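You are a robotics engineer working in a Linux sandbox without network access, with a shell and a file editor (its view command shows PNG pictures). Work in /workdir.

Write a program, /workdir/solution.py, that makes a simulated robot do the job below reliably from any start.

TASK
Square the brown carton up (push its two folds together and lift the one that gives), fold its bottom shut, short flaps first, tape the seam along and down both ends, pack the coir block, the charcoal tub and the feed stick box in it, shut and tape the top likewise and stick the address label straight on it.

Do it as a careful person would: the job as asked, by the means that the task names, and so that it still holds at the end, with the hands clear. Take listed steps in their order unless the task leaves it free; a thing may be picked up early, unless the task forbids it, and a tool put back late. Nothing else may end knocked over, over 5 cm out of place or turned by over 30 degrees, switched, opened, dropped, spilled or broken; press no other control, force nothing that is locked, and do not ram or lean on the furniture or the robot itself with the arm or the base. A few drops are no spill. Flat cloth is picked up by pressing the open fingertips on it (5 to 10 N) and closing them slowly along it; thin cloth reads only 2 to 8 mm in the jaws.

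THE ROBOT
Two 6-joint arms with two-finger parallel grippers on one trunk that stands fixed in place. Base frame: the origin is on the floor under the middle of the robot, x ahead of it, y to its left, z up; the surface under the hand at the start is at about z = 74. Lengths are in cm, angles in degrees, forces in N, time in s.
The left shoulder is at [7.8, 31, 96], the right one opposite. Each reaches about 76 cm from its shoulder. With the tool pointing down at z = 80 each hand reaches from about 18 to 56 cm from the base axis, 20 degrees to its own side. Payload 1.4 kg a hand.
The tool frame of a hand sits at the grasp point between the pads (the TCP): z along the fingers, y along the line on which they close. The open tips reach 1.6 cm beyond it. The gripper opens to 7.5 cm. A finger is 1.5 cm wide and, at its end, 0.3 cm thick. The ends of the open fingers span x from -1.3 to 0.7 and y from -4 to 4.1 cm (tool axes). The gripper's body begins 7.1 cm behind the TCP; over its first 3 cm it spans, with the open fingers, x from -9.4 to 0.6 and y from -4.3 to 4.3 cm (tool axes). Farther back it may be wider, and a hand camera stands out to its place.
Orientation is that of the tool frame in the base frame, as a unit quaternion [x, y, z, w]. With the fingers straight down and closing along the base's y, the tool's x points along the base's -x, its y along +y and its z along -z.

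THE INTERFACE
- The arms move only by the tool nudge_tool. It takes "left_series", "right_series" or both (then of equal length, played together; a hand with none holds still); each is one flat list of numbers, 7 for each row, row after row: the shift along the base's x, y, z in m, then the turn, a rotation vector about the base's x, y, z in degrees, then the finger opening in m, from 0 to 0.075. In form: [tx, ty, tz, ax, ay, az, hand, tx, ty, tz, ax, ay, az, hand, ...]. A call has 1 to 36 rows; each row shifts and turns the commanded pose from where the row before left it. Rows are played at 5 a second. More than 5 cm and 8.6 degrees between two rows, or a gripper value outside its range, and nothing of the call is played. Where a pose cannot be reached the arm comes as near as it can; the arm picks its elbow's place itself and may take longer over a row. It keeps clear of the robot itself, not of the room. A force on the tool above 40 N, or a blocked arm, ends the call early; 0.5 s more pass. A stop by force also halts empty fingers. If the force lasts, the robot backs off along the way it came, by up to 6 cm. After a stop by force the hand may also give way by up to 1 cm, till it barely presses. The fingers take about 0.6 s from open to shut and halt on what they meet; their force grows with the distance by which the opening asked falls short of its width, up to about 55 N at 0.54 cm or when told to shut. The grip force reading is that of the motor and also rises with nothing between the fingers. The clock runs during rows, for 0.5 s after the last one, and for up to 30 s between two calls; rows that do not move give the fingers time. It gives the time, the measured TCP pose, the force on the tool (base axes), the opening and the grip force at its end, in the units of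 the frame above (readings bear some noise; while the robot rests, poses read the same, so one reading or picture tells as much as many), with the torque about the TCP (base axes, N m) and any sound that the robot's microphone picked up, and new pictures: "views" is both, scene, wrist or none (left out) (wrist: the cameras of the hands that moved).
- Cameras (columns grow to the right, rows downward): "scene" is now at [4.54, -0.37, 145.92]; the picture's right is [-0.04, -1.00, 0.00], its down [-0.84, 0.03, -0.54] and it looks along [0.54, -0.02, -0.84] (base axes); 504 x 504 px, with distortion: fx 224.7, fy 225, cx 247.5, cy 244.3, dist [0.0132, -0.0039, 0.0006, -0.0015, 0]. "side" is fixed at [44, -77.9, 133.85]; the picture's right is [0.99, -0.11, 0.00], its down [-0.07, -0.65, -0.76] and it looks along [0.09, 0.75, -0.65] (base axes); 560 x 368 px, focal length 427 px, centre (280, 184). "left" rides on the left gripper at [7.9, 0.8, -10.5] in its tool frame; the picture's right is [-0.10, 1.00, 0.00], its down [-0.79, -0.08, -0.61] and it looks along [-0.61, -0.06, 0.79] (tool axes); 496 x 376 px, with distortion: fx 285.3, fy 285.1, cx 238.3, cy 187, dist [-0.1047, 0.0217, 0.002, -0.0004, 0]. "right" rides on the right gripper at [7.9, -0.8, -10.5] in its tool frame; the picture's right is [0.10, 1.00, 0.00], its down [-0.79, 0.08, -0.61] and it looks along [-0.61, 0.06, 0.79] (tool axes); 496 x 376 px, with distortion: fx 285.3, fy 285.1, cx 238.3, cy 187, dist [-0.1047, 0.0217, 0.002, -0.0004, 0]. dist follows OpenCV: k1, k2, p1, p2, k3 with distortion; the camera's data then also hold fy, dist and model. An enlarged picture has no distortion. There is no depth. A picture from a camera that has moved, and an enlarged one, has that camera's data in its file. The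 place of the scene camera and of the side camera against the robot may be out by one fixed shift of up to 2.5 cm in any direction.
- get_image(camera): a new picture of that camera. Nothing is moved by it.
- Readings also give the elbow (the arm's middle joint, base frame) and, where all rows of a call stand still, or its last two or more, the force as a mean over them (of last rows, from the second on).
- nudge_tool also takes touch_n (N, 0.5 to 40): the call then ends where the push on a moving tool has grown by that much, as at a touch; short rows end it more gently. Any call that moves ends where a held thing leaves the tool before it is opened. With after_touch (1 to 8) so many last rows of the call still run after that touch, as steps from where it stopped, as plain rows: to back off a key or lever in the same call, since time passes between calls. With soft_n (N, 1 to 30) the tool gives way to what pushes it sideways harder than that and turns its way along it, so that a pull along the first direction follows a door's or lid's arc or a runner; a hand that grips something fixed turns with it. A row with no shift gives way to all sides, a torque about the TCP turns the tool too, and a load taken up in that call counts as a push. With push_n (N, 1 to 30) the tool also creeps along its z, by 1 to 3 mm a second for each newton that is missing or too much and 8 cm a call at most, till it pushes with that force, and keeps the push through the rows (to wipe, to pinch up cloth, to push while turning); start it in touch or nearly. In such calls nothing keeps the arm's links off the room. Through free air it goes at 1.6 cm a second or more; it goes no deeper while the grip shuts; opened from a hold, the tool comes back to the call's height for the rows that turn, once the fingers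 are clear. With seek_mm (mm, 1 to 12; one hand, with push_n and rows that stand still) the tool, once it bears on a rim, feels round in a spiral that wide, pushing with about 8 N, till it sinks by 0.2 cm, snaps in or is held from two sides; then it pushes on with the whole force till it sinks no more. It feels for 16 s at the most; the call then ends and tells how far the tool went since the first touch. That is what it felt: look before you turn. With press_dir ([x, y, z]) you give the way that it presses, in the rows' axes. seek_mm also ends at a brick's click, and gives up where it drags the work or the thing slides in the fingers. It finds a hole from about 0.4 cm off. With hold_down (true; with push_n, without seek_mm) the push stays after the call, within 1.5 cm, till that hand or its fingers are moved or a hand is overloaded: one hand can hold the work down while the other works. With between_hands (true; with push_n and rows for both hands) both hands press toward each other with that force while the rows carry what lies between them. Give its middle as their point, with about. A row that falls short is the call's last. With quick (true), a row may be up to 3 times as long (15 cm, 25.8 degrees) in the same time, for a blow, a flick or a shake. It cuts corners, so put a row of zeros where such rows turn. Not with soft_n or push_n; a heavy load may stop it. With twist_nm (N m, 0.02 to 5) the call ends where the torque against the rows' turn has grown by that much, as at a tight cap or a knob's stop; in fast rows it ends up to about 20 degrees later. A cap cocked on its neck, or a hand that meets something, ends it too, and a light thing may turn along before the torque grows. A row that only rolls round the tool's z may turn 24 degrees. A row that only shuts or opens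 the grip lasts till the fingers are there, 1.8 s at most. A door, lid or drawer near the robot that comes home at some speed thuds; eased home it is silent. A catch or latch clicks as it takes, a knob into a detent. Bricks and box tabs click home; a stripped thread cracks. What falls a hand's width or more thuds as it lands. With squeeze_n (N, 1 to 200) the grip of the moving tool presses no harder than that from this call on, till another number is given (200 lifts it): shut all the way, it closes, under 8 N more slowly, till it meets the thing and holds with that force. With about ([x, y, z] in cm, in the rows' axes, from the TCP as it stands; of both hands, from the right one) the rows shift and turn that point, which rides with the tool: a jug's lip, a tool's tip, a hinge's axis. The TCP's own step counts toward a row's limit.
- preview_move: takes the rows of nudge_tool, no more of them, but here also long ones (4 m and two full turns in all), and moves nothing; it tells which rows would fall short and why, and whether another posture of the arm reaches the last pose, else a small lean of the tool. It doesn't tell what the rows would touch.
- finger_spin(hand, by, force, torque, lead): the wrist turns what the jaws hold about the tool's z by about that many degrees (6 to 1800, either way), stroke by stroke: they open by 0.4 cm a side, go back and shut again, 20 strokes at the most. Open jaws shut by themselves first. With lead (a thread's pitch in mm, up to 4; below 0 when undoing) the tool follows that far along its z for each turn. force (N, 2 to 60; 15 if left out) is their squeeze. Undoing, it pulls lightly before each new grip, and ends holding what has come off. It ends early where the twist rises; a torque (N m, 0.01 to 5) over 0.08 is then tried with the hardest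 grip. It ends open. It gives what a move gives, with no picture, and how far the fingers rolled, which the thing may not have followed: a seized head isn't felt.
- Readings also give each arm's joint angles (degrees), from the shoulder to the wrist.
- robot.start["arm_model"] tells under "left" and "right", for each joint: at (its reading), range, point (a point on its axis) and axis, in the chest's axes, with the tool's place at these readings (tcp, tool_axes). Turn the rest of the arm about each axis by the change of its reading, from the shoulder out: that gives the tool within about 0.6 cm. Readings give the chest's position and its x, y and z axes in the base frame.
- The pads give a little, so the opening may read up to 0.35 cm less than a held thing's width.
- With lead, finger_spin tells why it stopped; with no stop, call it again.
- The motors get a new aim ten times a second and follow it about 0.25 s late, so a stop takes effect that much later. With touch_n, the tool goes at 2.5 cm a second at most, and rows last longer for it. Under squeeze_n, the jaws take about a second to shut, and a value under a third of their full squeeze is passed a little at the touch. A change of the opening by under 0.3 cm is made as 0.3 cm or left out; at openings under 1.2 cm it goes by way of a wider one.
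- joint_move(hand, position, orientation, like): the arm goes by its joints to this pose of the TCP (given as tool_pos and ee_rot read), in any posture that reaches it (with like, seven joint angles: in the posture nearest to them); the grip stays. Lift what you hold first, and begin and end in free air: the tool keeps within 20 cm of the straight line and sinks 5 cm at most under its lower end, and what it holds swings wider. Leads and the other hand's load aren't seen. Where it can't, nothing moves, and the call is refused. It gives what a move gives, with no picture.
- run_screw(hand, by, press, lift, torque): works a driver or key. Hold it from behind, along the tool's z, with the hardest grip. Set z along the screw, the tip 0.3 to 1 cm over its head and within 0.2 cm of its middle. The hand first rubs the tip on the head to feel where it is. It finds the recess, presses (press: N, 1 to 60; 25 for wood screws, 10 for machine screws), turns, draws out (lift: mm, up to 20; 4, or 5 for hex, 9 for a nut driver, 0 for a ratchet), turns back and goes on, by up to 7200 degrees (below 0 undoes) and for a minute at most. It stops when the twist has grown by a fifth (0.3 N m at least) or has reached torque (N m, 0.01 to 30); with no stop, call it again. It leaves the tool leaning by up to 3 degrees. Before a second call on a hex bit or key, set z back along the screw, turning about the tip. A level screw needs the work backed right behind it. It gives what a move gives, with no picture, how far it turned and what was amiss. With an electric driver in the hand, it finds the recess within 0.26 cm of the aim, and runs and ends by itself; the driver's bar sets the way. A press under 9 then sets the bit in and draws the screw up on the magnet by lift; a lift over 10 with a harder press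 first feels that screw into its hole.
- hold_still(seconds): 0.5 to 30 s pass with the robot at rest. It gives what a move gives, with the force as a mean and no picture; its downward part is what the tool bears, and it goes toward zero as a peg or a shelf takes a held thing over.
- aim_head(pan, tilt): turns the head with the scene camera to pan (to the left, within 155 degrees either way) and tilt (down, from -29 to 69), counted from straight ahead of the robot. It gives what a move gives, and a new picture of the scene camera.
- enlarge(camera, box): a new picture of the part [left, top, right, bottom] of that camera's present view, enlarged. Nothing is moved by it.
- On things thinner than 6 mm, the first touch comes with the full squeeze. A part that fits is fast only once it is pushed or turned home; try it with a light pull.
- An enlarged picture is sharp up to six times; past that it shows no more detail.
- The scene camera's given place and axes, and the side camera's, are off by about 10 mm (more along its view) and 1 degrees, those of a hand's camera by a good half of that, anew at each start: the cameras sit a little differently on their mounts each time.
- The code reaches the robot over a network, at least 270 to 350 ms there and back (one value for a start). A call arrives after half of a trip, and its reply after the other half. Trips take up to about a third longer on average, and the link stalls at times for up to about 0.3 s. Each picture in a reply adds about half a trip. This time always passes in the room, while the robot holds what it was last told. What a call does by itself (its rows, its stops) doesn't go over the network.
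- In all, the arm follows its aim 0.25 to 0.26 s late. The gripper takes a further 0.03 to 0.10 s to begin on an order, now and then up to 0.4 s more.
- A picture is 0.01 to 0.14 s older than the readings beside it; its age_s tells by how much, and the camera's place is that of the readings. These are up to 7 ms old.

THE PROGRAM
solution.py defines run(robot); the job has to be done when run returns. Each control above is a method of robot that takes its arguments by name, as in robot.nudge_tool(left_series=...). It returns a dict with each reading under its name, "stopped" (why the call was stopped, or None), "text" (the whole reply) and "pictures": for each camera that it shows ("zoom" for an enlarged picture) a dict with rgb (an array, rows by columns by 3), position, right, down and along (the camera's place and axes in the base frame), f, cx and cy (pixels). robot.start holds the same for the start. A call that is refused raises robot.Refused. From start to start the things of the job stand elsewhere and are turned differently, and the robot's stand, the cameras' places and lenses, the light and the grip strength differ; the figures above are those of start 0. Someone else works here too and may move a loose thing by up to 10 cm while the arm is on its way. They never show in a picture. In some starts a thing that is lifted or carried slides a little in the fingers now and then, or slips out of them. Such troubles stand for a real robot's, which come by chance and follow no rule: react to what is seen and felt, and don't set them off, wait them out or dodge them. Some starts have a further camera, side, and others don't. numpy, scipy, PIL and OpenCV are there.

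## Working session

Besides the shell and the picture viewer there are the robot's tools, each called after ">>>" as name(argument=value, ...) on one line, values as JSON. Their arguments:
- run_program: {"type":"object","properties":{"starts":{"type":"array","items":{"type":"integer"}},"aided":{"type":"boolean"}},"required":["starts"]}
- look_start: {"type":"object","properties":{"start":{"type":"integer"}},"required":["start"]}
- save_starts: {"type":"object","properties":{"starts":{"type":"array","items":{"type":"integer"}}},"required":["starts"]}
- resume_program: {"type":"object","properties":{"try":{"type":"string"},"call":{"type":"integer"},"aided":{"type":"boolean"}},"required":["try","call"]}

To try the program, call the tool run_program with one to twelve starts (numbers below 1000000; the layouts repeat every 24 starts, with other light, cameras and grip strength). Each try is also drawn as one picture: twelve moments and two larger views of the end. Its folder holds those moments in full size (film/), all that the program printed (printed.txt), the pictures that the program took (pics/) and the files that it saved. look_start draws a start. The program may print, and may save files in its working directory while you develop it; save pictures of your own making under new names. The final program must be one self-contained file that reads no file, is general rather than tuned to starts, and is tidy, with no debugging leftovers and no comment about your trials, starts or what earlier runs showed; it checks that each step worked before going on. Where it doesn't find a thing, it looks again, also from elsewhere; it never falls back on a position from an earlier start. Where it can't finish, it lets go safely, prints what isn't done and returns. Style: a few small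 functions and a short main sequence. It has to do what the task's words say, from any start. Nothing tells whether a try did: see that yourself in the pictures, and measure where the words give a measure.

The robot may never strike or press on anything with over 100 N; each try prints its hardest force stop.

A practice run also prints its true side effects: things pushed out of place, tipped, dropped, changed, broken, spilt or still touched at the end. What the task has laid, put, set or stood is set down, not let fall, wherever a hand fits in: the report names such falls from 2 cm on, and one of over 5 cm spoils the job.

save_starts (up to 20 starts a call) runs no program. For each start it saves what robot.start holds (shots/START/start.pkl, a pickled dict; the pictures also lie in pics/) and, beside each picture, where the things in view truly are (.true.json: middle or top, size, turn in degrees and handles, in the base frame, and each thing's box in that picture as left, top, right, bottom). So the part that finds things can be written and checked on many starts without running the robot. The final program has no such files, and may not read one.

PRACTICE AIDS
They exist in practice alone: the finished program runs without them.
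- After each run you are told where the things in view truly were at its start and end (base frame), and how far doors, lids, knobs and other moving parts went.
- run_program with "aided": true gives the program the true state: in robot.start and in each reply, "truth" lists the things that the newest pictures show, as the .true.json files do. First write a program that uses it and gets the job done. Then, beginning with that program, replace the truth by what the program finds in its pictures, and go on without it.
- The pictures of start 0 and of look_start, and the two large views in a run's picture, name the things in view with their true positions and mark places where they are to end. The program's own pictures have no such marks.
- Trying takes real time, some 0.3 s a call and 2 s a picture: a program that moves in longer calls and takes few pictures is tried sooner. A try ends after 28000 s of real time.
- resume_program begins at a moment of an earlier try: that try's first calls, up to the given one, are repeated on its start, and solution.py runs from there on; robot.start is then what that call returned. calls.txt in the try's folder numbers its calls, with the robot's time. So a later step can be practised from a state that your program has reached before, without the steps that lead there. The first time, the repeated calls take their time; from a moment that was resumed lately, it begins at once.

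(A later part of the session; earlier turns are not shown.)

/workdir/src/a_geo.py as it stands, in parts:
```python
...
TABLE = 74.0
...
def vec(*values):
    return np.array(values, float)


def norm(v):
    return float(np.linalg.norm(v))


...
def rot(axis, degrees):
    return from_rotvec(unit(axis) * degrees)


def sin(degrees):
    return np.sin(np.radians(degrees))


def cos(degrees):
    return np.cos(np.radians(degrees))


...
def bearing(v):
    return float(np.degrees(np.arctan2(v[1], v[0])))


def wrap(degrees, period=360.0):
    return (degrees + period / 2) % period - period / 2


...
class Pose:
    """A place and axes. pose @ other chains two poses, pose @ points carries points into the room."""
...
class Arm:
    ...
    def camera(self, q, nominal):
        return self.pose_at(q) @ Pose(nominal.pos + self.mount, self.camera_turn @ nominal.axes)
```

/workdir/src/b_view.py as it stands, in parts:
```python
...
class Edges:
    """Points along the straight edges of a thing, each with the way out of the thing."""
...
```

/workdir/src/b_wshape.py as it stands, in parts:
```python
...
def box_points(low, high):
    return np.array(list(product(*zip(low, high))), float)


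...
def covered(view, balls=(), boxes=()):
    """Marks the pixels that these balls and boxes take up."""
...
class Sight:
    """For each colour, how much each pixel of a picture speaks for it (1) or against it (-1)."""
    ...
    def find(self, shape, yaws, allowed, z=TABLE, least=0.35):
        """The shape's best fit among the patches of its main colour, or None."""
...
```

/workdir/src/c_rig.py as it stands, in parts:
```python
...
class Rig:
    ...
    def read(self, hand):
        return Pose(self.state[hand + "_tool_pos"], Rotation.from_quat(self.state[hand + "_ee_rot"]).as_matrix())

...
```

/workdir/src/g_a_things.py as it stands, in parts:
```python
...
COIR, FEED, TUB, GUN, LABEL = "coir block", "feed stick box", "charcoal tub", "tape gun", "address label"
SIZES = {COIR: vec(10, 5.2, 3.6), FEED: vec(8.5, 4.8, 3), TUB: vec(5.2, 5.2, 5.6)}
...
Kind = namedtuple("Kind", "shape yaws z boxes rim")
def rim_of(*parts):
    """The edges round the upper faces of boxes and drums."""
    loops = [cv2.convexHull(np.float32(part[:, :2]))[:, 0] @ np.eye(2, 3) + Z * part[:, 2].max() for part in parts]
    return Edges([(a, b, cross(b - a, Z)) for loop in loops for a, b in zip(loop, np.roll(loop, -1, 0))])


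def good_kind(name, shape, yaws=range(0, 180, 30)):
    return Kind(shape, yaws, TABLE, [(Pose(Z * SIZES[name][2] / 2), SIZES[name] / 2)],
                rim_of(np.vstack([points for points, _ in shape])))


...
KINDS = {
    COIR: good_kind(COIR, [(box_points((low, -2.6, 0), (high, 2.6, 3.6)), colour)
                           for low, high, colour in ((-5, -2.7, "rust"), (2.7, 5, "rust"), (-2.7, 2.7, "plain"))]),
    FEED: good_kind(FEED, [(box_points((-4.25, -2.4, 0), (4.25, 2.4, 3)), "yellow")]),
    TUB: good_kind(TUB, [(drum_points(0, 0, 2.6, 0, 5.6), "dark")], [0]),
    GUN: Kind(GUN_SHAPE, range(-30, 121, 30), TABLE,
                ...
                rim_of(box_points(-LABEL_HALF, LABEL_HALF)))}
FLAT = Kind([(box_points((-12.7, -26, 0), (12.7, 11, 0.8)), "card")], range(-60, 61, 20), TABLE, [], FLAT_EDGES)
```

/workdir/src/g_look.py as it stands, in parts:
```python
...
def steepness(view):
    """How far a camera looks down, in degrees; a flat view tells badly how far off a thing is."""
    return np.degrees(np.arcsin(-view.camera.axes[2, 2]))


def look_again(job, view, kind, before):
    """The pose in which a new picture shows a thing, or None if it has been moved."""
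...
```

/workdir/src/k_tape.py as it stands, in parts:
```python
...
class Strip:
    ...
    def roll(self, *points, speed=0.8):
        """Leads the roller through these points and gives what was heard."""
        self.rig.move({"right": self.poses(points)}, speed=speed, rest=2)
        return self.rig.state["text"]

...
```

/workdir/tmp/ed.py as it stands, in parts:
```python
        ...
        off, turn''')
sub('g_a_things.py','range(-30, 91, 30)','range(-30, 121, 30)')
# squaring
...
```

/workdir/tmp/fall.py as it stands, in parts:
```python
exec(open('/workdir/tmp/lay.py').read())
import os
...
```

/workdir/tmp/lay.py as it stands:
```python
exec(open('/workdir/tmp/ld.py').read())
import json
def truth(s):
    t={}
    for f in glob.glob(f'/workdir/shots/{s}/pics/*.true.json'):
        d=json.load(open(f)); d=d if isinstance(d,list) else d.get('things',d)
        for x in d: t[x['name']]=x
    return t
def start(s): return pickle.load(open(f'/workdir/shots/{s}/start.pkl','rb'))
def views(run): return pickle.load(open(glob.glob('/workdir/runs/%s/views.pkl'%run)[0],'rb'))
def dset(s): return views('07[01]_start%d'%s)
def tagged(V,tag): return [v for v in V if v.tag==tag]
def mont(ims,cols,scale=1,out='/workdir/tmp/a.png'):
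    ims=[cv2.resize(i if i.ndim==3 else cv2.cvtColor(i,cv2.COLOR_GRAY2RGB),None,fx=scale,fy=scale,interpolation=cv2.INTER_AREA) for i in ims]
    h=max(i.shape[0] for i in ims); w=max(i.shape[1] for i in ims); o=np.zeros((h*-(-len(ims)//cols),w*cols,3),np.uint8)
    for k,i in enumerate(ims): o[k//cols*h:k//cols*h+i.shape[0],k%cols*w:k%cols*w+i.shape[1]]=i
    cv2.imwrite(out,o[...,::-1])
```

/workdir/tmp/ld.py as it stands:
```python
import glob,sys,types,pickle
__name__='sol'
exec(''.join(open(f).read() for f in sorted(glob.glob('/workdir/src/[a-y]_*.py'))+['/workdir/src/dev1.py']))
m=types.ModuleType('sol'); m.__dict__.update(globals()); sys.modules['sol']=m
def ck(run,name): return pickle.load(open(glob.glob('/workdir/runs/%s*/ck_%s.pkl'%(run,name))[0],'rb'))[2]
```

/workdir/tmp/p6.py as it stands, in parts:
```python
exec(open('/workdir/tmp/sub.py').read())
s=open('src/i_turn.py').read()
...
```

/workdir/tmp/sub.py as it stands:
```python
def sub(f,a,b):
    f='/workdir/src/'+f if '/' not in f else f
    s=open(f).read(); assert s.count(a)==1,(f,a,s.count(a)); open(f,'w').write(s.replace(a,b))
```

```bash
cd /workdir; grep -n "class Edges" -A22 src/*.py | cut -d- -f3- | cut -c1-130; grep -n "pick_up\|opening(\|good_grip\|good_balls\|like_poses" src/*.py tmp/dry.py tmp/e.py | grep -v l_pack | cut -c1-170; wc -l src/dev1.py tmp/e.py tmp/dry.py; cat src/dev1.py | cut -c1-220
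```

```text
src/b_view.py:48:class Edges:
    """Points along the straight edges of a thing, each with the way out of the thing."""

    def __init__(self, segments, spacing=0.5):
        rows = [(a + (b - a) * part, unit(b - a), out)
                for a, b, out in (np.array(s, float) for s in segments)
                for part in np.linspace(0, 1, max(2, int(norm(b - a) / spacing)))]
        self.points, self.along, self.out = (np.array(column) for column in zip(*rows))

    def in_view(self, view, pose):
        """The points' pixels and the outward normals of the edges there."""
        at = view.pixels(pose @ self.points)
        normal = (view.pixels(pose @ (self.points + 0.1 * self.along)) - at)[:, ::-1] * (1, -1)
        normal /= np.linalg.norm(normal, axis=1, keepdims=True) + 1e-9
        outward = ((view.pixels(pose @ (self.points + 0.1 * self.out)) - at) * normal).sum(1)
        return at, normal * np.sign(outward)[:, None]


class Match:
    """Where a picture shows the card's edges, looked for within `reach` pixels of where they should be."""

    def __init__(self, view, edges, pose, reach, shift=(0, 0)):
        at, normal = edges.in_view(view, pose)
src/g_look.py:88:def pick_up(job, hand, name, pose, grip, balls, thickness, opening, squeeze):
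src/k_tape.py:28:    pick_up(job, "right", GUN, job.places[GUN], grip, GUN_BALLS, 2.2, 5, 200)
tmp/dry.py:38:    if w==0 and f.f_code.co_name=='pick_up': r=rig.robot.fix[hand]=rig.state[hand+'_gripper_width']=f.f_locals['thickness']
  118 src/dev1.py
   43 tmp/e.py
   81 tmp/dry.py
  242 total
import time, sys as _sys
np.set_printoptions(precision=2, suppress=True, linewidth=200)
DRY=False; VIEWS=[]; TAG=['']; LOG=[]; TRACE=[]; JOB=[None]
def log(*a): s=' '.join(str(x) for x in a); LOG.append(s); TRACE.append(s)
def tdict(r): return {t['name']:t for t in r.get('truth') or []}
def flat_truth(T):
    b=T['brown carton back wall']; yaw=bearing(-np.array(b['axis'])); c=np.array(b['centre'])+15*heading(yaw+90); return level(c[0],c[1],yaw)
TN={COIR:COIR,FEED:FEED,TUB:TUB,GUN:'green tape gun',LABEL:LABEL}
def thing_truth(n,t):
    x=t[TN[n]]; return level(*x['centre'][:2],x['yaw']+90*(n==LABEL),KINDS[n].z)
def box(c,h): return np.array([np.array(c)+vec(a,b,0)*h for a in(-1,1) for b in(-1,1)])
def ortho(view,origin,ex,ey,x0,x1,y0,y1,k=30,grid=True):
    xs=np.arange(x0,x1,1/k); ys=np.arange(y1,y0,-1/k); P=origin+xs[None,:,None]*ex+ys[:,None,None]*ey
    px=view.pixels(P).astype(np.float32); im=cv2.remap(view.rgb,px[...,0],px[...,1],cv2.INTER_CUBIC).copy()
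    if grid:
        for x in range(int(np.ceil(x0)),int(x1)+1):
            for y in range(int(np.ceil(y0)),int(y1)+1): cv2.circle(im,(int((x-x0)*k),int((y1-y)*k)),2 if x%5==0 and y%5==0 else 1,(255,0,0) if x and y else (0,255,0),-1)
    return im
Pose.__repr__=lambda p:'P(%.1f,%.1f,%.1f;%.0f)'%(*p.pos,bearing(p.axes[:,0]))
def caller(skip=('_mv2','move','feel','pinch','let_go','set_grip','touch','travel','park','_dbg','<lambda>','clamp','roll','_roll2','_v2','zoom','look','_view')):
    f=_sys._getframe(2); via=''
    while f.f_code.co_name in skip: via=f.f_code.co_name[:4]+'.'; f=f.f_back
    return '%s:%d %s'%(f.f_code.co_name,f.f_lineno,via)
def fit_carton(t,prior):
    c=prior.changed(); obs={}
    for n,x in t.items():
        if n.startswith('brown carton') and 'now' in x:
            w=n.split()[2:]
            if w[1]=='wall':
                c.angle=180-x['now'] if w[0]=='back' else x['now']; obs[w[0]]=x['centre']
            else:
                k=(w[0],BOTTOM if w[1]=='bottom' else TOP); c.flaps[k]=x['now']; obs[k]=x['centre']
    if 'brown carton' in t: obs['front']=t['brown carton']['centre']
    c.err=9; c.obs=set(obs)
    if len(obs)<3: return c
    P=c.changed(pose=Pose()).panels(); a=np.array([P[k][0].pos for k in obs]); b=np.array(list(obs.values()))
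    R=Rotation.align_vectors(b-b.mean(0),a-a.mean(0))[0].as_matrix(); c.pose=Pose(b.mean(0)-R@a.mean(0),R); c.err=abs(c.pose@a-b).max(); return c
def cstr(c):
    return 'C%s roll %.0f z %.1f ang %.0f '%(c.stance().round(1),np.degrees(c.pose.axes[2,1]),c.corners()[:,2].min()-TABLE,c.angle)+' '.join('%s%s=%.0f'%(k[0][0],'bt'[k[1]>0],a) for k,a in sorted(c.flaps.items(),key=lamb
_play=Rig._play
def _dbg(s,series,options):
    who=caller(); stop=_play(s,series,options); st=s.state; o='  #%d t%.0f %s'%(s.robot.n,st['t'],who)
    for h in series:
        p=s.pose(h); o+=' %s tip%s lag%s F%s w%.2f'%(h[0].upper(),(p@TIP).round(1),(p@TIP-s.aim(h)@TIP).round(1),s.force(h).round(0),s.width(h))
    o+=''.join(' ['+l[:60]+']' for l in st['text'].split('\n') if 'heard' in l)
    t=tdict(st)
    if t and getattr(JOB[0],'carton',None):
        c=fit_carton(t,JOB[0].carton)
        if c.err<9: o+='\n         '+cstr(c)
        for h,(n,g) in JOB[0].held.items():
            if TN.get(n) in t: o+=' | %s in hand %s'%(n[:4],((s.pose(h)@g.inverse()).inverse()@t[TN[n]]['centre']).round(1))
    TRACE.append(o)
    if (stop or 'out of reach' in st['text']) and 'touc' not in who:
        log('  !! #%d %s'%(s.robot.n,who),[l[:170] for l in st['text'].split('\n') if 'reach' in l or l.startswith('stopped')])
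    return stop
Rig._play=_dbg
def why(S,h,pose,boxes,width,other=None):
    q,m=S.rig.arms[h].joints(pose); b=S.balls(h,pose,width,q); g=boxes.gaps(b)
    return 'q%s m%.0f box%.1f@%d stand%.1f'%(q.round(0),m,g.min(),g.argmin(),S.stand.gaps(b[:-2]).min())+('' if other is None else ' other%.1f'%ball_gap(b,other))
_best=Space.best
def _fmt(o): return ' '.join(str((x[:,2].round(1),x[:,0].round(1)) if getattr(x,'shape',0)==(3,3) else _fmt(x) if isinstance(x,tuple) else round(float(x),2) if isinstance(x,(float,np.floating)) else x) for x in (o if isi
def _best2(s,options,rooms,what,*a,**k):
    options=list(options); t0=time.process_time()
    try:
        o=_best(s,options,rooms,what,*a,**k)
        log('   >',what,_fmt(o),'room %.1f'%min(rooms(o)),'%.0fs'%(time.process_time()-t0)); return o
    except Failed:
        R=sorted([(-min(r),i,r) for i in range(0,len(options),1+len(options)//400) for r in [list(rooms(options[i]))]])
        for _,i,r in R[:2]: log('   no',what,_fmt(options[i]),np.array(r))
        if not R: log('   no options',what)
        raise
Space.best=_best2
_v=Rig._view
def _v2(s,camera,reply,name):
    v=_v(s,camera,reply,name); v.truth=tdict(reply); v.tag=TAG[0]+' '+caller(); v.call=s.robot.n; job=JOB[0]
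    v.prior=getattr(job,'carton',None); v.places=dict(job.places); v.held=dict(job.held); v.hands={h:s.pose(h) for h in SIDE}
    v.balls=np.vstack([job.space.balls(h,s.pose(h)) for h in SIDE]); VIEWS.append(v); return v
Rig._view=_v2
def sidezoom(rig,centre,half):
    r=rig.robot
    if 'side' not in r.start['pictures']: return {}
    v=View(r.start['pictures']['side']); p=v.pixels(centre); k=half*v.focal[0]/norm(centre-v.camera.pos); kx=k*560/368
    return tdict(r.enlarge(camera='side',box=[float(max(0,p[0]-kx)),float(max(0,p[1]-k)),float(min(560,p[0]+kx)),float(min(368,p[1]+k))]))
_put=Job.put
def _put2(job,n,pose):
    _put(job,n,pose); t=VIEWS[-1].truth if VIEWS else {}; who=caller(())
    if TN[n] in t and who.split(':')[0] in('locate','confirm','look_round'):
        T=thing_truth(n,t); log('    %s %s %s err %s %.0f'%(who,n[:6],pose,(pose.pos-T.pos)[:2].round(1),wrap(bearing(pose.axes[:,0])-bearing(T.axes[:,0]),180)*(n!=TUB)))
Job.put=_put2
_la=look_again
def look_again(job,view,kind,before):
    p=_la(job,view,kind,before)
    if p is None or kind is FLAT: log('    again',before,p)
    return p
def true_carton(job,v):
    t=dict(v.truth)
    if t and len([n for n in t if n.startswith('brown carton')])<7: t.update(sidezoom(job.rig,job.carton.middle(),20))
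    v.true=fit_carton(t,job.carton); return v.true
def cdiff(c,t):
    if t.err>1: return 'no truth'
    fl=[k for k in c.flaps if k in t.obs and abs(c.flaps[k]-t.flaps[k])>3]
    return 'err %s ang %+.0f '%((c.stance()-t.stance()).round(1),c.angle-t.angle)+' '.join('%s%s %.0f/%.0f'%(k[0][0],'bt'[k[1]>0],c.flaps[k],t.flaps[k]) for k in fl)
_cl=carton_likenesses; _LK=[]
def carton_likenesses(job,radius):
    _LK.append(_cl(job,radius)); return _LK[-1]
_see=see_carton
def see_carton(job,shut=None):
    _LK.clear()
    try: _see(job,shut)
    finally:
        if _LK:
            f=_LK[-1][1]; f.view.fit=job.carton
            log('    saw',cstr(job.carton),'q%.2f'%f.quality(job.carton),'SEARCHED'*(len(_LK)>3),cdiff(job.carton,true_carton(job,f.view)))
_cc=confirm_carton
def confirm_carton(job):
    try: _cc(job)
    except Failed:
        c=_LK[-1][0]; c.view.true=fit_carton(c.view.truth,job.carton); log('    confirm failed',cdiff(job.carton,c.view.true)); raise
```

```bash
cd /workdir; cat tmp/dry.py | cut -c1-200; cat tmp/e.py | cut -c1-200; cat tmp/mk.sh
```

```text
"""dry.py START [+v]: dry run of solution.py on a kinematic mock (no contacts; perception = expectation)"""
import sys,os,pickle,copy,glob,json,numpy as np
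S=int(sys.argv[1]); os.makedirs('/tmp/dry/%d'%S,exist_ok=True); os.chdir('/tmp/dry/%d'%S)
g={'__name__':'sol'}; exec(compile(open('/tmp/dry/solution.py').read(),'solution.py','exec'),g); globals().update({k:v for k,v in g.items() if k[0]!='_'})
g['DRY']=True; g['_ONCE']=True
for x in sys.argv[2:]:
    if x[0]!='+':
        a,b=map(int,x.split('-')); g['_FIRST'],g['_LAST']=a,b
        if a: g['_RESUME']='ck_%d.pkl'%(a-1)
def _rp(s):
    L=sys._getframe(1).f_locals
    return vec(0,3*(L.get('height',-9)>0),-3*(L.get('along',0)>11.5))
Strip.roller=_rp; Strip.centre=lambda s:0
LAY=pickle.load(open('/workdir/tmp/layouts.pkl','rb'))[S]
def get_to_know(job):
    job.rig.move(PARK,speed=4); job.edge=LAY['edge']; job.expect(Carton(level(*LAY['flat'])))
    job.space.things['poster']=[(level(*LAY['poster'])@Pose(axes=rot(Y,15))@Pose((10,0,12)),vec(10,30,18))]
    for n in KINDS: job.put(n,level(*LAY[n],KINDS[n].z))
    if '+cal' in sys.argv:
      for h in SIDE:
        P=looking_poses(job.space,h,job.carton.pose@FLAT_MIDDLE,7); log('poses',len(P))
        for p in P: job.space.travel(h,p)
        job.park(h)
    job.homes=dict(job.places)
def see_carton(job,shut=None):
    if shut is None: job.park()
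    f=sys._getframe(1).f_code.co_name
    if '+noise' in sys.argv and f in('turn_to','shift_to') and job.carton.angle>60:
        st=job.carton.stance(); k=1 if f=='turn_to' else .4
        job.expect(job.carton.moved(*(st+k*RNG.uniform((-1,-.7,-2.5,0),(1,.7,4.5,0)))))
    if '+bent' in sys.argv and f=='turn_to' and job.carton.stance()[3]>260:
        job.expect(job.carton.changed(flaps={((LONG+SHORT)[S%4],TOP):20}))
RNG=np.random.default_rng(S+sum(int(a[5:]) for a in sys.argv if a.startswith('+seed')))
def touch(rig,hand,d,dist): rig.move({hand:rig.aim(hand)+d*(dist-1.5)}); return rig.pose(hand)
_sg=Rig.set_grip
def set_grip(rig,hand,w,**k):
    f=sys._getframe(1); r=_sg(rig,hand,w,**k)
    if w==0 and f.f_code.co_name=='pick_up': r=rig.robot.fix[hand]=rig.state[hand+'_gripper_width']=f.f_locals['thickness']
    elif w==0 and f.f_code.co_name=='pinch': r=.26
    elif w>0: rig.robot.fix[hand]=0
    return r
Rig.look=Rig.zoom=lambda *a:0
_way=Space.way
def way(s,hand,goal,width=None):
    w=_way(s,hand,goal,width)
    if len(s.loads[hand]):
        x=min(p.pos[0] for p in w)-LAY['edge']
        if x<4 and x<min(w[0].pos[0],w[-1].pos[0])-LAY['edge']-1: log('   DRY: load',len(s.loads[hand]),'edge%+.0f'%x,'from',w[0].pos.round(0),'to',goal.pos.round(0))
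    return w
Space.way=way
Rig.touch=touch; Rig.set_grip=set_grip
g.update(get_to_know=get_to_know,see_carton=see_carton,confirm_carton=lambda job:0,see_flat=lambda job:0,confirm_flat=lambda job,slack:job.carton.pose,
  locate=lambda *a,**k:0,confirm=lambda *a:Pose(),steepness=lambda v:60)
if 'dry_hooks' in g: g['dry_hooks'](g)
class Refused(Exception): pass
class Mock:
    Refused=Refused
    def __init__(s):
        g['_reg']()
        if g['_RESUME']: n,s.s0,job=pickle.load(open(g['_RESUME'],'rb')); st=job.rig.state
        else: st=s.s0=pickle.load(open('/workdir/shots/%s/start.pkl'%S,'rb'))
        st=dict(st,truth=[]); s.start=dict(st); s.st=dict(st); s.fix={h:0 for h in SIDE}
        s.p={h:(job.rig.sent[h] if g['_RESUME'] else Pose(st[h+'_tool_pos'],Rotation.from_quat(st[h+'_ee_rot']).as_matrix())) for h in SIDE}
    def out(s,**k):
        for h,p in s.p.items(): s.st[h+'_tool_pos']=list(p.pos); s.st[h+'_ee_rot']=list(Rotation.from_matrix(p.axes).as_quat())
        s.st.update(stopped=None,text=' rip'); return dict(s.st,**k)
    def nudge_tool(s,**k):
        text=''
        for h in SIDE:
            if h+'_series' in k:
                R=np.reshape(k[h+'_series'],(-1,7)); assert 1<=len(R)<=36
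                for r in R:
                    assert norm(r[:3])<=.05 and norm(r[3:6])<=8.6,('row too long',r)
                    s.p[h]=Pose(s.p[h].pos+r[:3]*100,from_rotvec(r[3:6])@s.p[h].axes); q,m=joints_for(h,s.p[h])
                    if m<-2.5 and not text: text='!'; log('   DRY: limit',caller(('move','_play','feel','_dbg','call','travel','nudge_tool','clamp','roll_along')),h,q.round(0),round(m))
                s.st[h+'_gripper_width']=R[-1,6]*100 or s.fix[h]; s.st['t']+=len(R)*.2/(1+('left_series' in k and 'right_series' in k))
        return s.out()
    def __getattr__(s,n): return lambda **k: s.out()
mock=Mock(); g['_Count'].fix=mock.fix
print('%2d'%S,end=' '); g['run'](mock)
print('\n'.join(l for l in LOG if '+v' in sys.argv or 'DRY' in l or l.startswith(('   no','Trace'))))

def dry_hooks(g):
    st={'n':0}
    def seen(job): st['n']+=1; return st['n']>1
    g.update(tape_shows=lambda *a:(True,True),label_is_seen=seen,bear_down=lambda job,pose,a,f:job.rig.move({'left':job.press('left',pose,-Z*25)}),extra=lambda job:0)
_tis=tape_shows
def tape_shows(job,seam):
    r=_tis(job,seam); log('    tape seen',r); return r
_bd=bear_down
def bear_down(job,pose,asked,force):
    n=job.rig.robot.n; _bd(job,pose,asked,force); log('    bear',job.rig.robot.n-n,'calls',job.rig.force('left').round(0))
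def extra(job):
    if _LAST<16: return
    seam=seam_frame(job.carton,TOP); S=job.space
    for h,s in SIDE.items():
        tgt=seam@vec(0,11.3*s,-5); B=S.boxes(); O=S.other(h)
        opts=[(seam@vec(a,(11.3+d)*s,z),k) for a in(-8,0,8) for d in(14,20,25) for z in(8,14,20) for k in range(0,360,30)]
        P=lambda o: looking_pose(h,o[0],tgt,heading(o[1]))
        try:
            o=_best(S,opts,lambda o:[S.room(h,P(o),B,OPEN,O)],'look',lambda o:2-2*abs(unit(o[0]-tgt)@seam.axes[:,1]),3,2)
            S.travel(h,P(o),width=OPEN,rest=1); TAG[0]='end'; job.rig.look(h); job.park(h)
        except Failed as e: log('no look',e)

_roll=Strip.roll; _centre=Strip.centre
def _roll2(s,*p,**k):
    t=_roll(s,*p,**k); h=''.join(l for l in t.splitlines() if 'heard' in l); h=h.replace('heard:','').replace('rip','r').replace('snap','S').replace(' ','').replace(',','') or '.'
    s.txt=getattr(s,'txt','')+' '+h
    TRACE.append('      roll %s -> %s F%s %s'%(np.array(p[-1]).round(1),(s.aim.inverse()@(s.rig.pose('right')@(TAPING_GRIP.inverse()@ROLLER))).round(1),(s.rig.force('right')@s.seam.axes).round(0),h));
def _centre2(s):
    a,b=s.aim.pos,s.seam.pos; _centre(s); d=(a-s.aim.pos)@s.seam.axes[:,0]; e=(s.seam.pos-b)@s.seam.axes[:,0]; s.txt+=(' [%+.1f'%d if d else ' [?')+('s%+.1f]'%e if abs(e)>.25 else ']'); TRACE.append('
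Strip.roll=_roll2; Strip.centre=_centre2
_cut=Strip.cut
def _cut2(s):
    s.txt+=' |'; _cut(s); log('    strip',s.txt)
Strip.cut=_cut2
_mv=Rig.move
def _mv2(s,ways,*a,**k):
    jam=_sys._getframe(1).f_code.co_name=='push_flaps' and k.get('rest')==4 and _sys._getframe(1).f_locals['force']==0
    try: return _mv(s,ways,*a,**k)
    finally:
        if jam and not globals().get('DRY') and (s.state['stopped'] or max(norm(s.force(h)) for h in SIDE)>14):
            log('    JAM',[s.force(h).round(0) for h in SIDE]); t=TAG[0]; TAG[0]='jam'; s.zoom(around_point(JOB[0].carton.middle()+Z*5,14)); s.look('left'); s.look('right'); TAG[0]=t
Rig.move=_mv2
#!/bin/bash
# builds the mock's own copy, then the wanted build
cd /workdir; ./m 0-16; cp solution.py /tmp/dry/solution.py; ./m "${@:-0-16}"
```

```bash
cd /workdir; cat > tmp/fall2.py <<'E'
exec(open('/workdir/tmp/lay.py').read())
def rect(z): return rim_of(box_points((-2.8,-2.6,0),(2.8,2.6,z)))
def arcs():
    loop=np.array([vec(2.8*s,2.6*s*cos(a),2.6+2.6*sin(a)) for s in(1,-1) for a in range(0,181,45)])
    return Edges([(a,b,a+b-5.2*Z) for a,b in zip(loop,np.roll(loop,-1,0))])
def hid(v): return covered(v,[b for b in v.balls if norm(b[:3]-v.camera.pos)<20],[])
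class J:
    def hidden(s,v,p,c=True):
        return covered(v,[b for b in v.balls if norm(b[:3]-v.camera.pos)<norm(p-v.camera.pos)+1],[])
V=views('094_start137')
s=SIZES[TUB]; shape=[(Pose(vec(-s[2]/2,0,s[1]/2),rot(Y,90))@p,c) for p,c in KINDS[TUB].shape]
last=None
for v in V:
    if not v.tag.startswith('10') or TUB not in v.truth: continue
    t=v.truth[TUB]; c=np.array(t['centre'])
    if t['tilt']<45: continue
    if 'locate' in v.tag:
        last=Sight(v,np.zeros(v.rgb.shape[:2],bool)).find(shape,range(0,180,30),lambda at:norm((at-c)[:2])<6)
    if 'pick_up' in v.tag:
        o=''
        for rim in (rect(2.6),rect(3.4),rect(4.2),arcs()):
            p=look_again(J(),v,Kind(shape,range(0,180,30),TABLE,[],rim),last)
            o+=' | %-18s'%('None' if p is None else '%s %3.0f'%((p.pos-c)[:2].round(1),wrap(bearing(p.axes[:,0])-t['yaw']-90,180)))
        print(v.source[0],'%.0f'%steepness(v),(last.pos-c)[:2].round(1),o)
V=views('094_start131'); s=SIZES[COIR]; shape=[(Pose(vec(0,s[2]/2,s[1]/2),rot(X,90))@p,c) for p,c in KINDS[COIR].shape]
for v in V:
    if not v.tag.startswith('8') or COIR not in v.truth: continue
    t=v.truth[COIR]; c=np.array(t['centre'])
    if t['tilt']<45: continue
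    if 'locate' in v.tag: last=Sight(v,np.zeros(v.rgb.shape[:2],bool)).find(shape,range(0,180,30),lambda at:norm((at-c)[:2])<6)
    if 'pick_up' in v.tag:
        p=look_again(J(),v,Kind(shape,range(0,180,30),TABLE,[],rim_of(np.vstack([p for p,_ in shape]))),last)
        print(v.source[0],(last.pos-c)[:2].round(1),'None' if p is None else '%s %3.0f'%((p.pos-c)[:2].round(1),wrap(bearing(p.axes[:,0])-t['yaw'],180)),end=' ; ')
E
timeout 560 python tmp/fall2.py
```

```text
r 63 [-0.2 -0.2]  | [ 0.3 -0.2]   5    | [ 0.3 -0.3]   4    | [ 0.7 -0.4]   5    | [ 0.4 -0. ]   3   
r 63 [-0.5  0.1]  | [ 0.2 -0.4]   2    | [0.7 0.2]   5      | [ 0.4 -0.3]   3    | [0.7 0.3]   2     
l 45 [-0.1 -0.2]  | [-0.  0.]   2      | [-0.4 -0.5]   2    | [-0.4 -0.9]   4    | [-0.1 -0. ]   2   
l 45 [-0.1 -0.2]  | [-0.6 -0.8]   9    | [1.1 0.5]  -1      | [ 1.  -0.4]   2    | [ 0.1 -0.4]   9   
l 45 [-0.2 -0.3]  | [-0.3 -0.4]   2    | [-0.7 -0.3]   0    | [-0.6  0.3]   3    | [-0.2 -0.3]   2   
l 45 [-0.2 -0.3]  | None               | [-0.9 -0.7]   5    | [-1.6  0. ]   3    | [-0.2 -0.3]  -3   
l 37 [-0.1 -0.2]  | [-0.1 -0.5]  -0    | [-0.1 -0.1]   4    | [-0.1  0.1]   5    | [-0.1 -0.4]   3   
l 37 [-0.2 -0.4]  | [-0.1  0.1]   6    | [-0.2  0.2]   3    | [-0.4 -0.2]  -4    | [-0.2 -0.2]   2   
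l 45 [-0.2 -0.2]  | [ 0.4 -0.3]   1    | [-0.2 -0.1]  -0    | [-0.6  0.1]  -0    | [ 0.1 -0.6]  -4   
l 45 [-0.4 -0.1]  | [-0.6 -0.4]  -7    | [-1.1  0.2]   1    | [-1.4  0.5]   2    | [-0.6 -0.1]  -3   
r 62 [-0.4 -0.3]  | [0.  0.1]   2      | [0.3 0.2]   1      | [0.4 0.2]   2      | [ 0.2 -0.1]   2   
r 62 [-0.4 -0.3]  | [-0.1  0.2]   0    | [ 0.7 -0.2]   1    | [0.6 0.4]  -2      | [ 0.2 -0.1]   2   
r 62 [-0.3 -0.2]  | [-0.1  0.1]   5    | [-0.   0.1]   6    | [0.2 0.2]   6      | [ 0.2 -0.1]   6   
r 62 [-0.3 -0.2]  | [ 0.6 -0.2]   5    | [ 0.9 -0.2]   4    | [ 1.  -0.2]   3    | [ 0.2 -0. ]   6   
r 62 [-0.3 -0.2]  | [ 0.5 -0.2]   4    | [ 0.5 -0.3]   2    | [0.2 0.2]   4      | [ 0.2 -0. ]   5   
r 62 [-0.3 -0.2]  | [ 0.5 -0.3]   5    | [ 0.8 -0.3]   5    | [ 1.  -0.2]   2    | [0.1 0. ]   5     
r 62 [-0.4 -0.2]  | [0.2 0.2]   4      | [0.4 0.3]   4      | [0.5 0.4]   4      | [0.3 0. ]   4     
r 62 [-0.4 -0.2]  | [0.  0.1]   3      | [0.4 0.3]   3      | [0.7 0.5]  -1      | [ 0.3 -0.1]   6   
l [-0.3  0.9] [-0.4  0.2]  -2 ; r [-0.4  0.9] [0.1 0.1]  -1 ; r [-0.4  0.9] [-0.1  0.2]  -2 ; r [-0.3  0.9] [-0.2  0.3]  -1 ; r [-0.3  0.9] [-0.9  0.7]  -0 ; r [-0.4  0.9] [-0.3  0.4]  -1 ; r [-0.4  0.9] [-0.1  0.3]  -1 ; r [-0.5  0.8] [-0.4  0.4]  -0 ; r [-0.5  0.8] [-0.8  0.8]  -1 ; r [-0.3  0.8] [-0.2  0.3]  -1 ; r [-0.3  0.8] [0.  0.2]  -2 ; r [-0.7  0.5] [-0.2  0.4]  -1 ; r [-0.7  0.5] [0.1 0.1]  -1 ; r [-0.3  0.8] [-0.2  0.4]  -1 ; r [-0.3  0.8] [0.  0.2]  -3 ; 
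```

```bash
cd /workdir; cp -r src old/src_094; python - <<'E'
exec(open('/workdir/tmp/sub.py').read())
import re
sub('g_a_things.py','''def good_kind(name, shape, yaws=range(0, 180, 30)):
    return Kind(shape, yaws, TABLE, [(Pose(Z * SIZES[name][2] / 2), SIZES[name] / 2)],
                rim_of(np.vstack([points for points, _ in shape])))
''','''def good_kind(shape, yaws=range(0, 180, 30)):
    points = np.vstack([points for points, _ in shape])
    half = np.ptp(points, axis=0).round(1) / 2
    return Kind(shape, yaws, TABLE, [(Pose(Z * half[2]), half)], rim_of(points))


def fallen_box(name):
    _, width, height = SIZES[name]
    return good_kind([(Pose((0, height / 2, width / 2), rot(X, 90)) @ points, colour) for points, colour in KINDS[name].shape])


def fallen_tub():
    loop = np.array([(2.8 * end, 2.6 * end * cos(a), 2.6 + 2.6 * sin(a)) for end in (1, -1) for a in range(0, 181, 45)])
    kind = good_kind([(Pose((-2.8, 0, 2.6), rot(Y, 90)) @ points, colour) for points, colour in KINDS[TUB].shape])
    return kind._replace(rim=Edges([(a, b, a + b - 5.2 * Z) for a, b in zip(loop, np.roll(loop, -1, 0))]))
''')
sub('g_a_things.py','''    COIR: good_kind(COIR, [(box_points((low, -2.6, 0), (high, 2.6, 3.6)), colour)
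                           for low''','''    COIR: good_kind([(box_points((low, -2.6, 0), (high, 2.6, 3.6)), colour)
                     for low''')
sub('g_a_things.py','good_kind(FEED, [','good_kind([')
sub('g_a_things.py','good_kind(TUB, [','good_kind([')
sub('g_a_things.py','''FLAT = Kind(''','''FALLEN = {COIR: fallen_box(COIR), FEED: fallen_box(FEED), TUB: fallen_tub()}
FLAT = Kind(''')
E
sed -n 29,31p src/b_wshape.py; grep -n "SIZES" src/*.py | grep -v l_pack | cut -c1-140
```

```text
def drum_points(x, y, radius, low, high):
    return np.array([vec(x, y, z) + radius * heading(a) for a in range(0, 360, 20) for z in (low, high)])

src/g_a_things.py:6:SIZES = {COIR: vec(10, 5.2, 3.6), FEED: vec(8.5, 4.8, 3), TUB: vec(5.2, 5.2, 5.6)}
src/g_a_things.py:27:    _, width, height = SIZES[name]
src/i_turn.py:35:    goods = Boxes([box for name in SIZES for box in job.space.things[name]])
src/y_main.py:26:    for hand in [hand for hand, (name, _) in job.held.items() if name in SIZES]:
```

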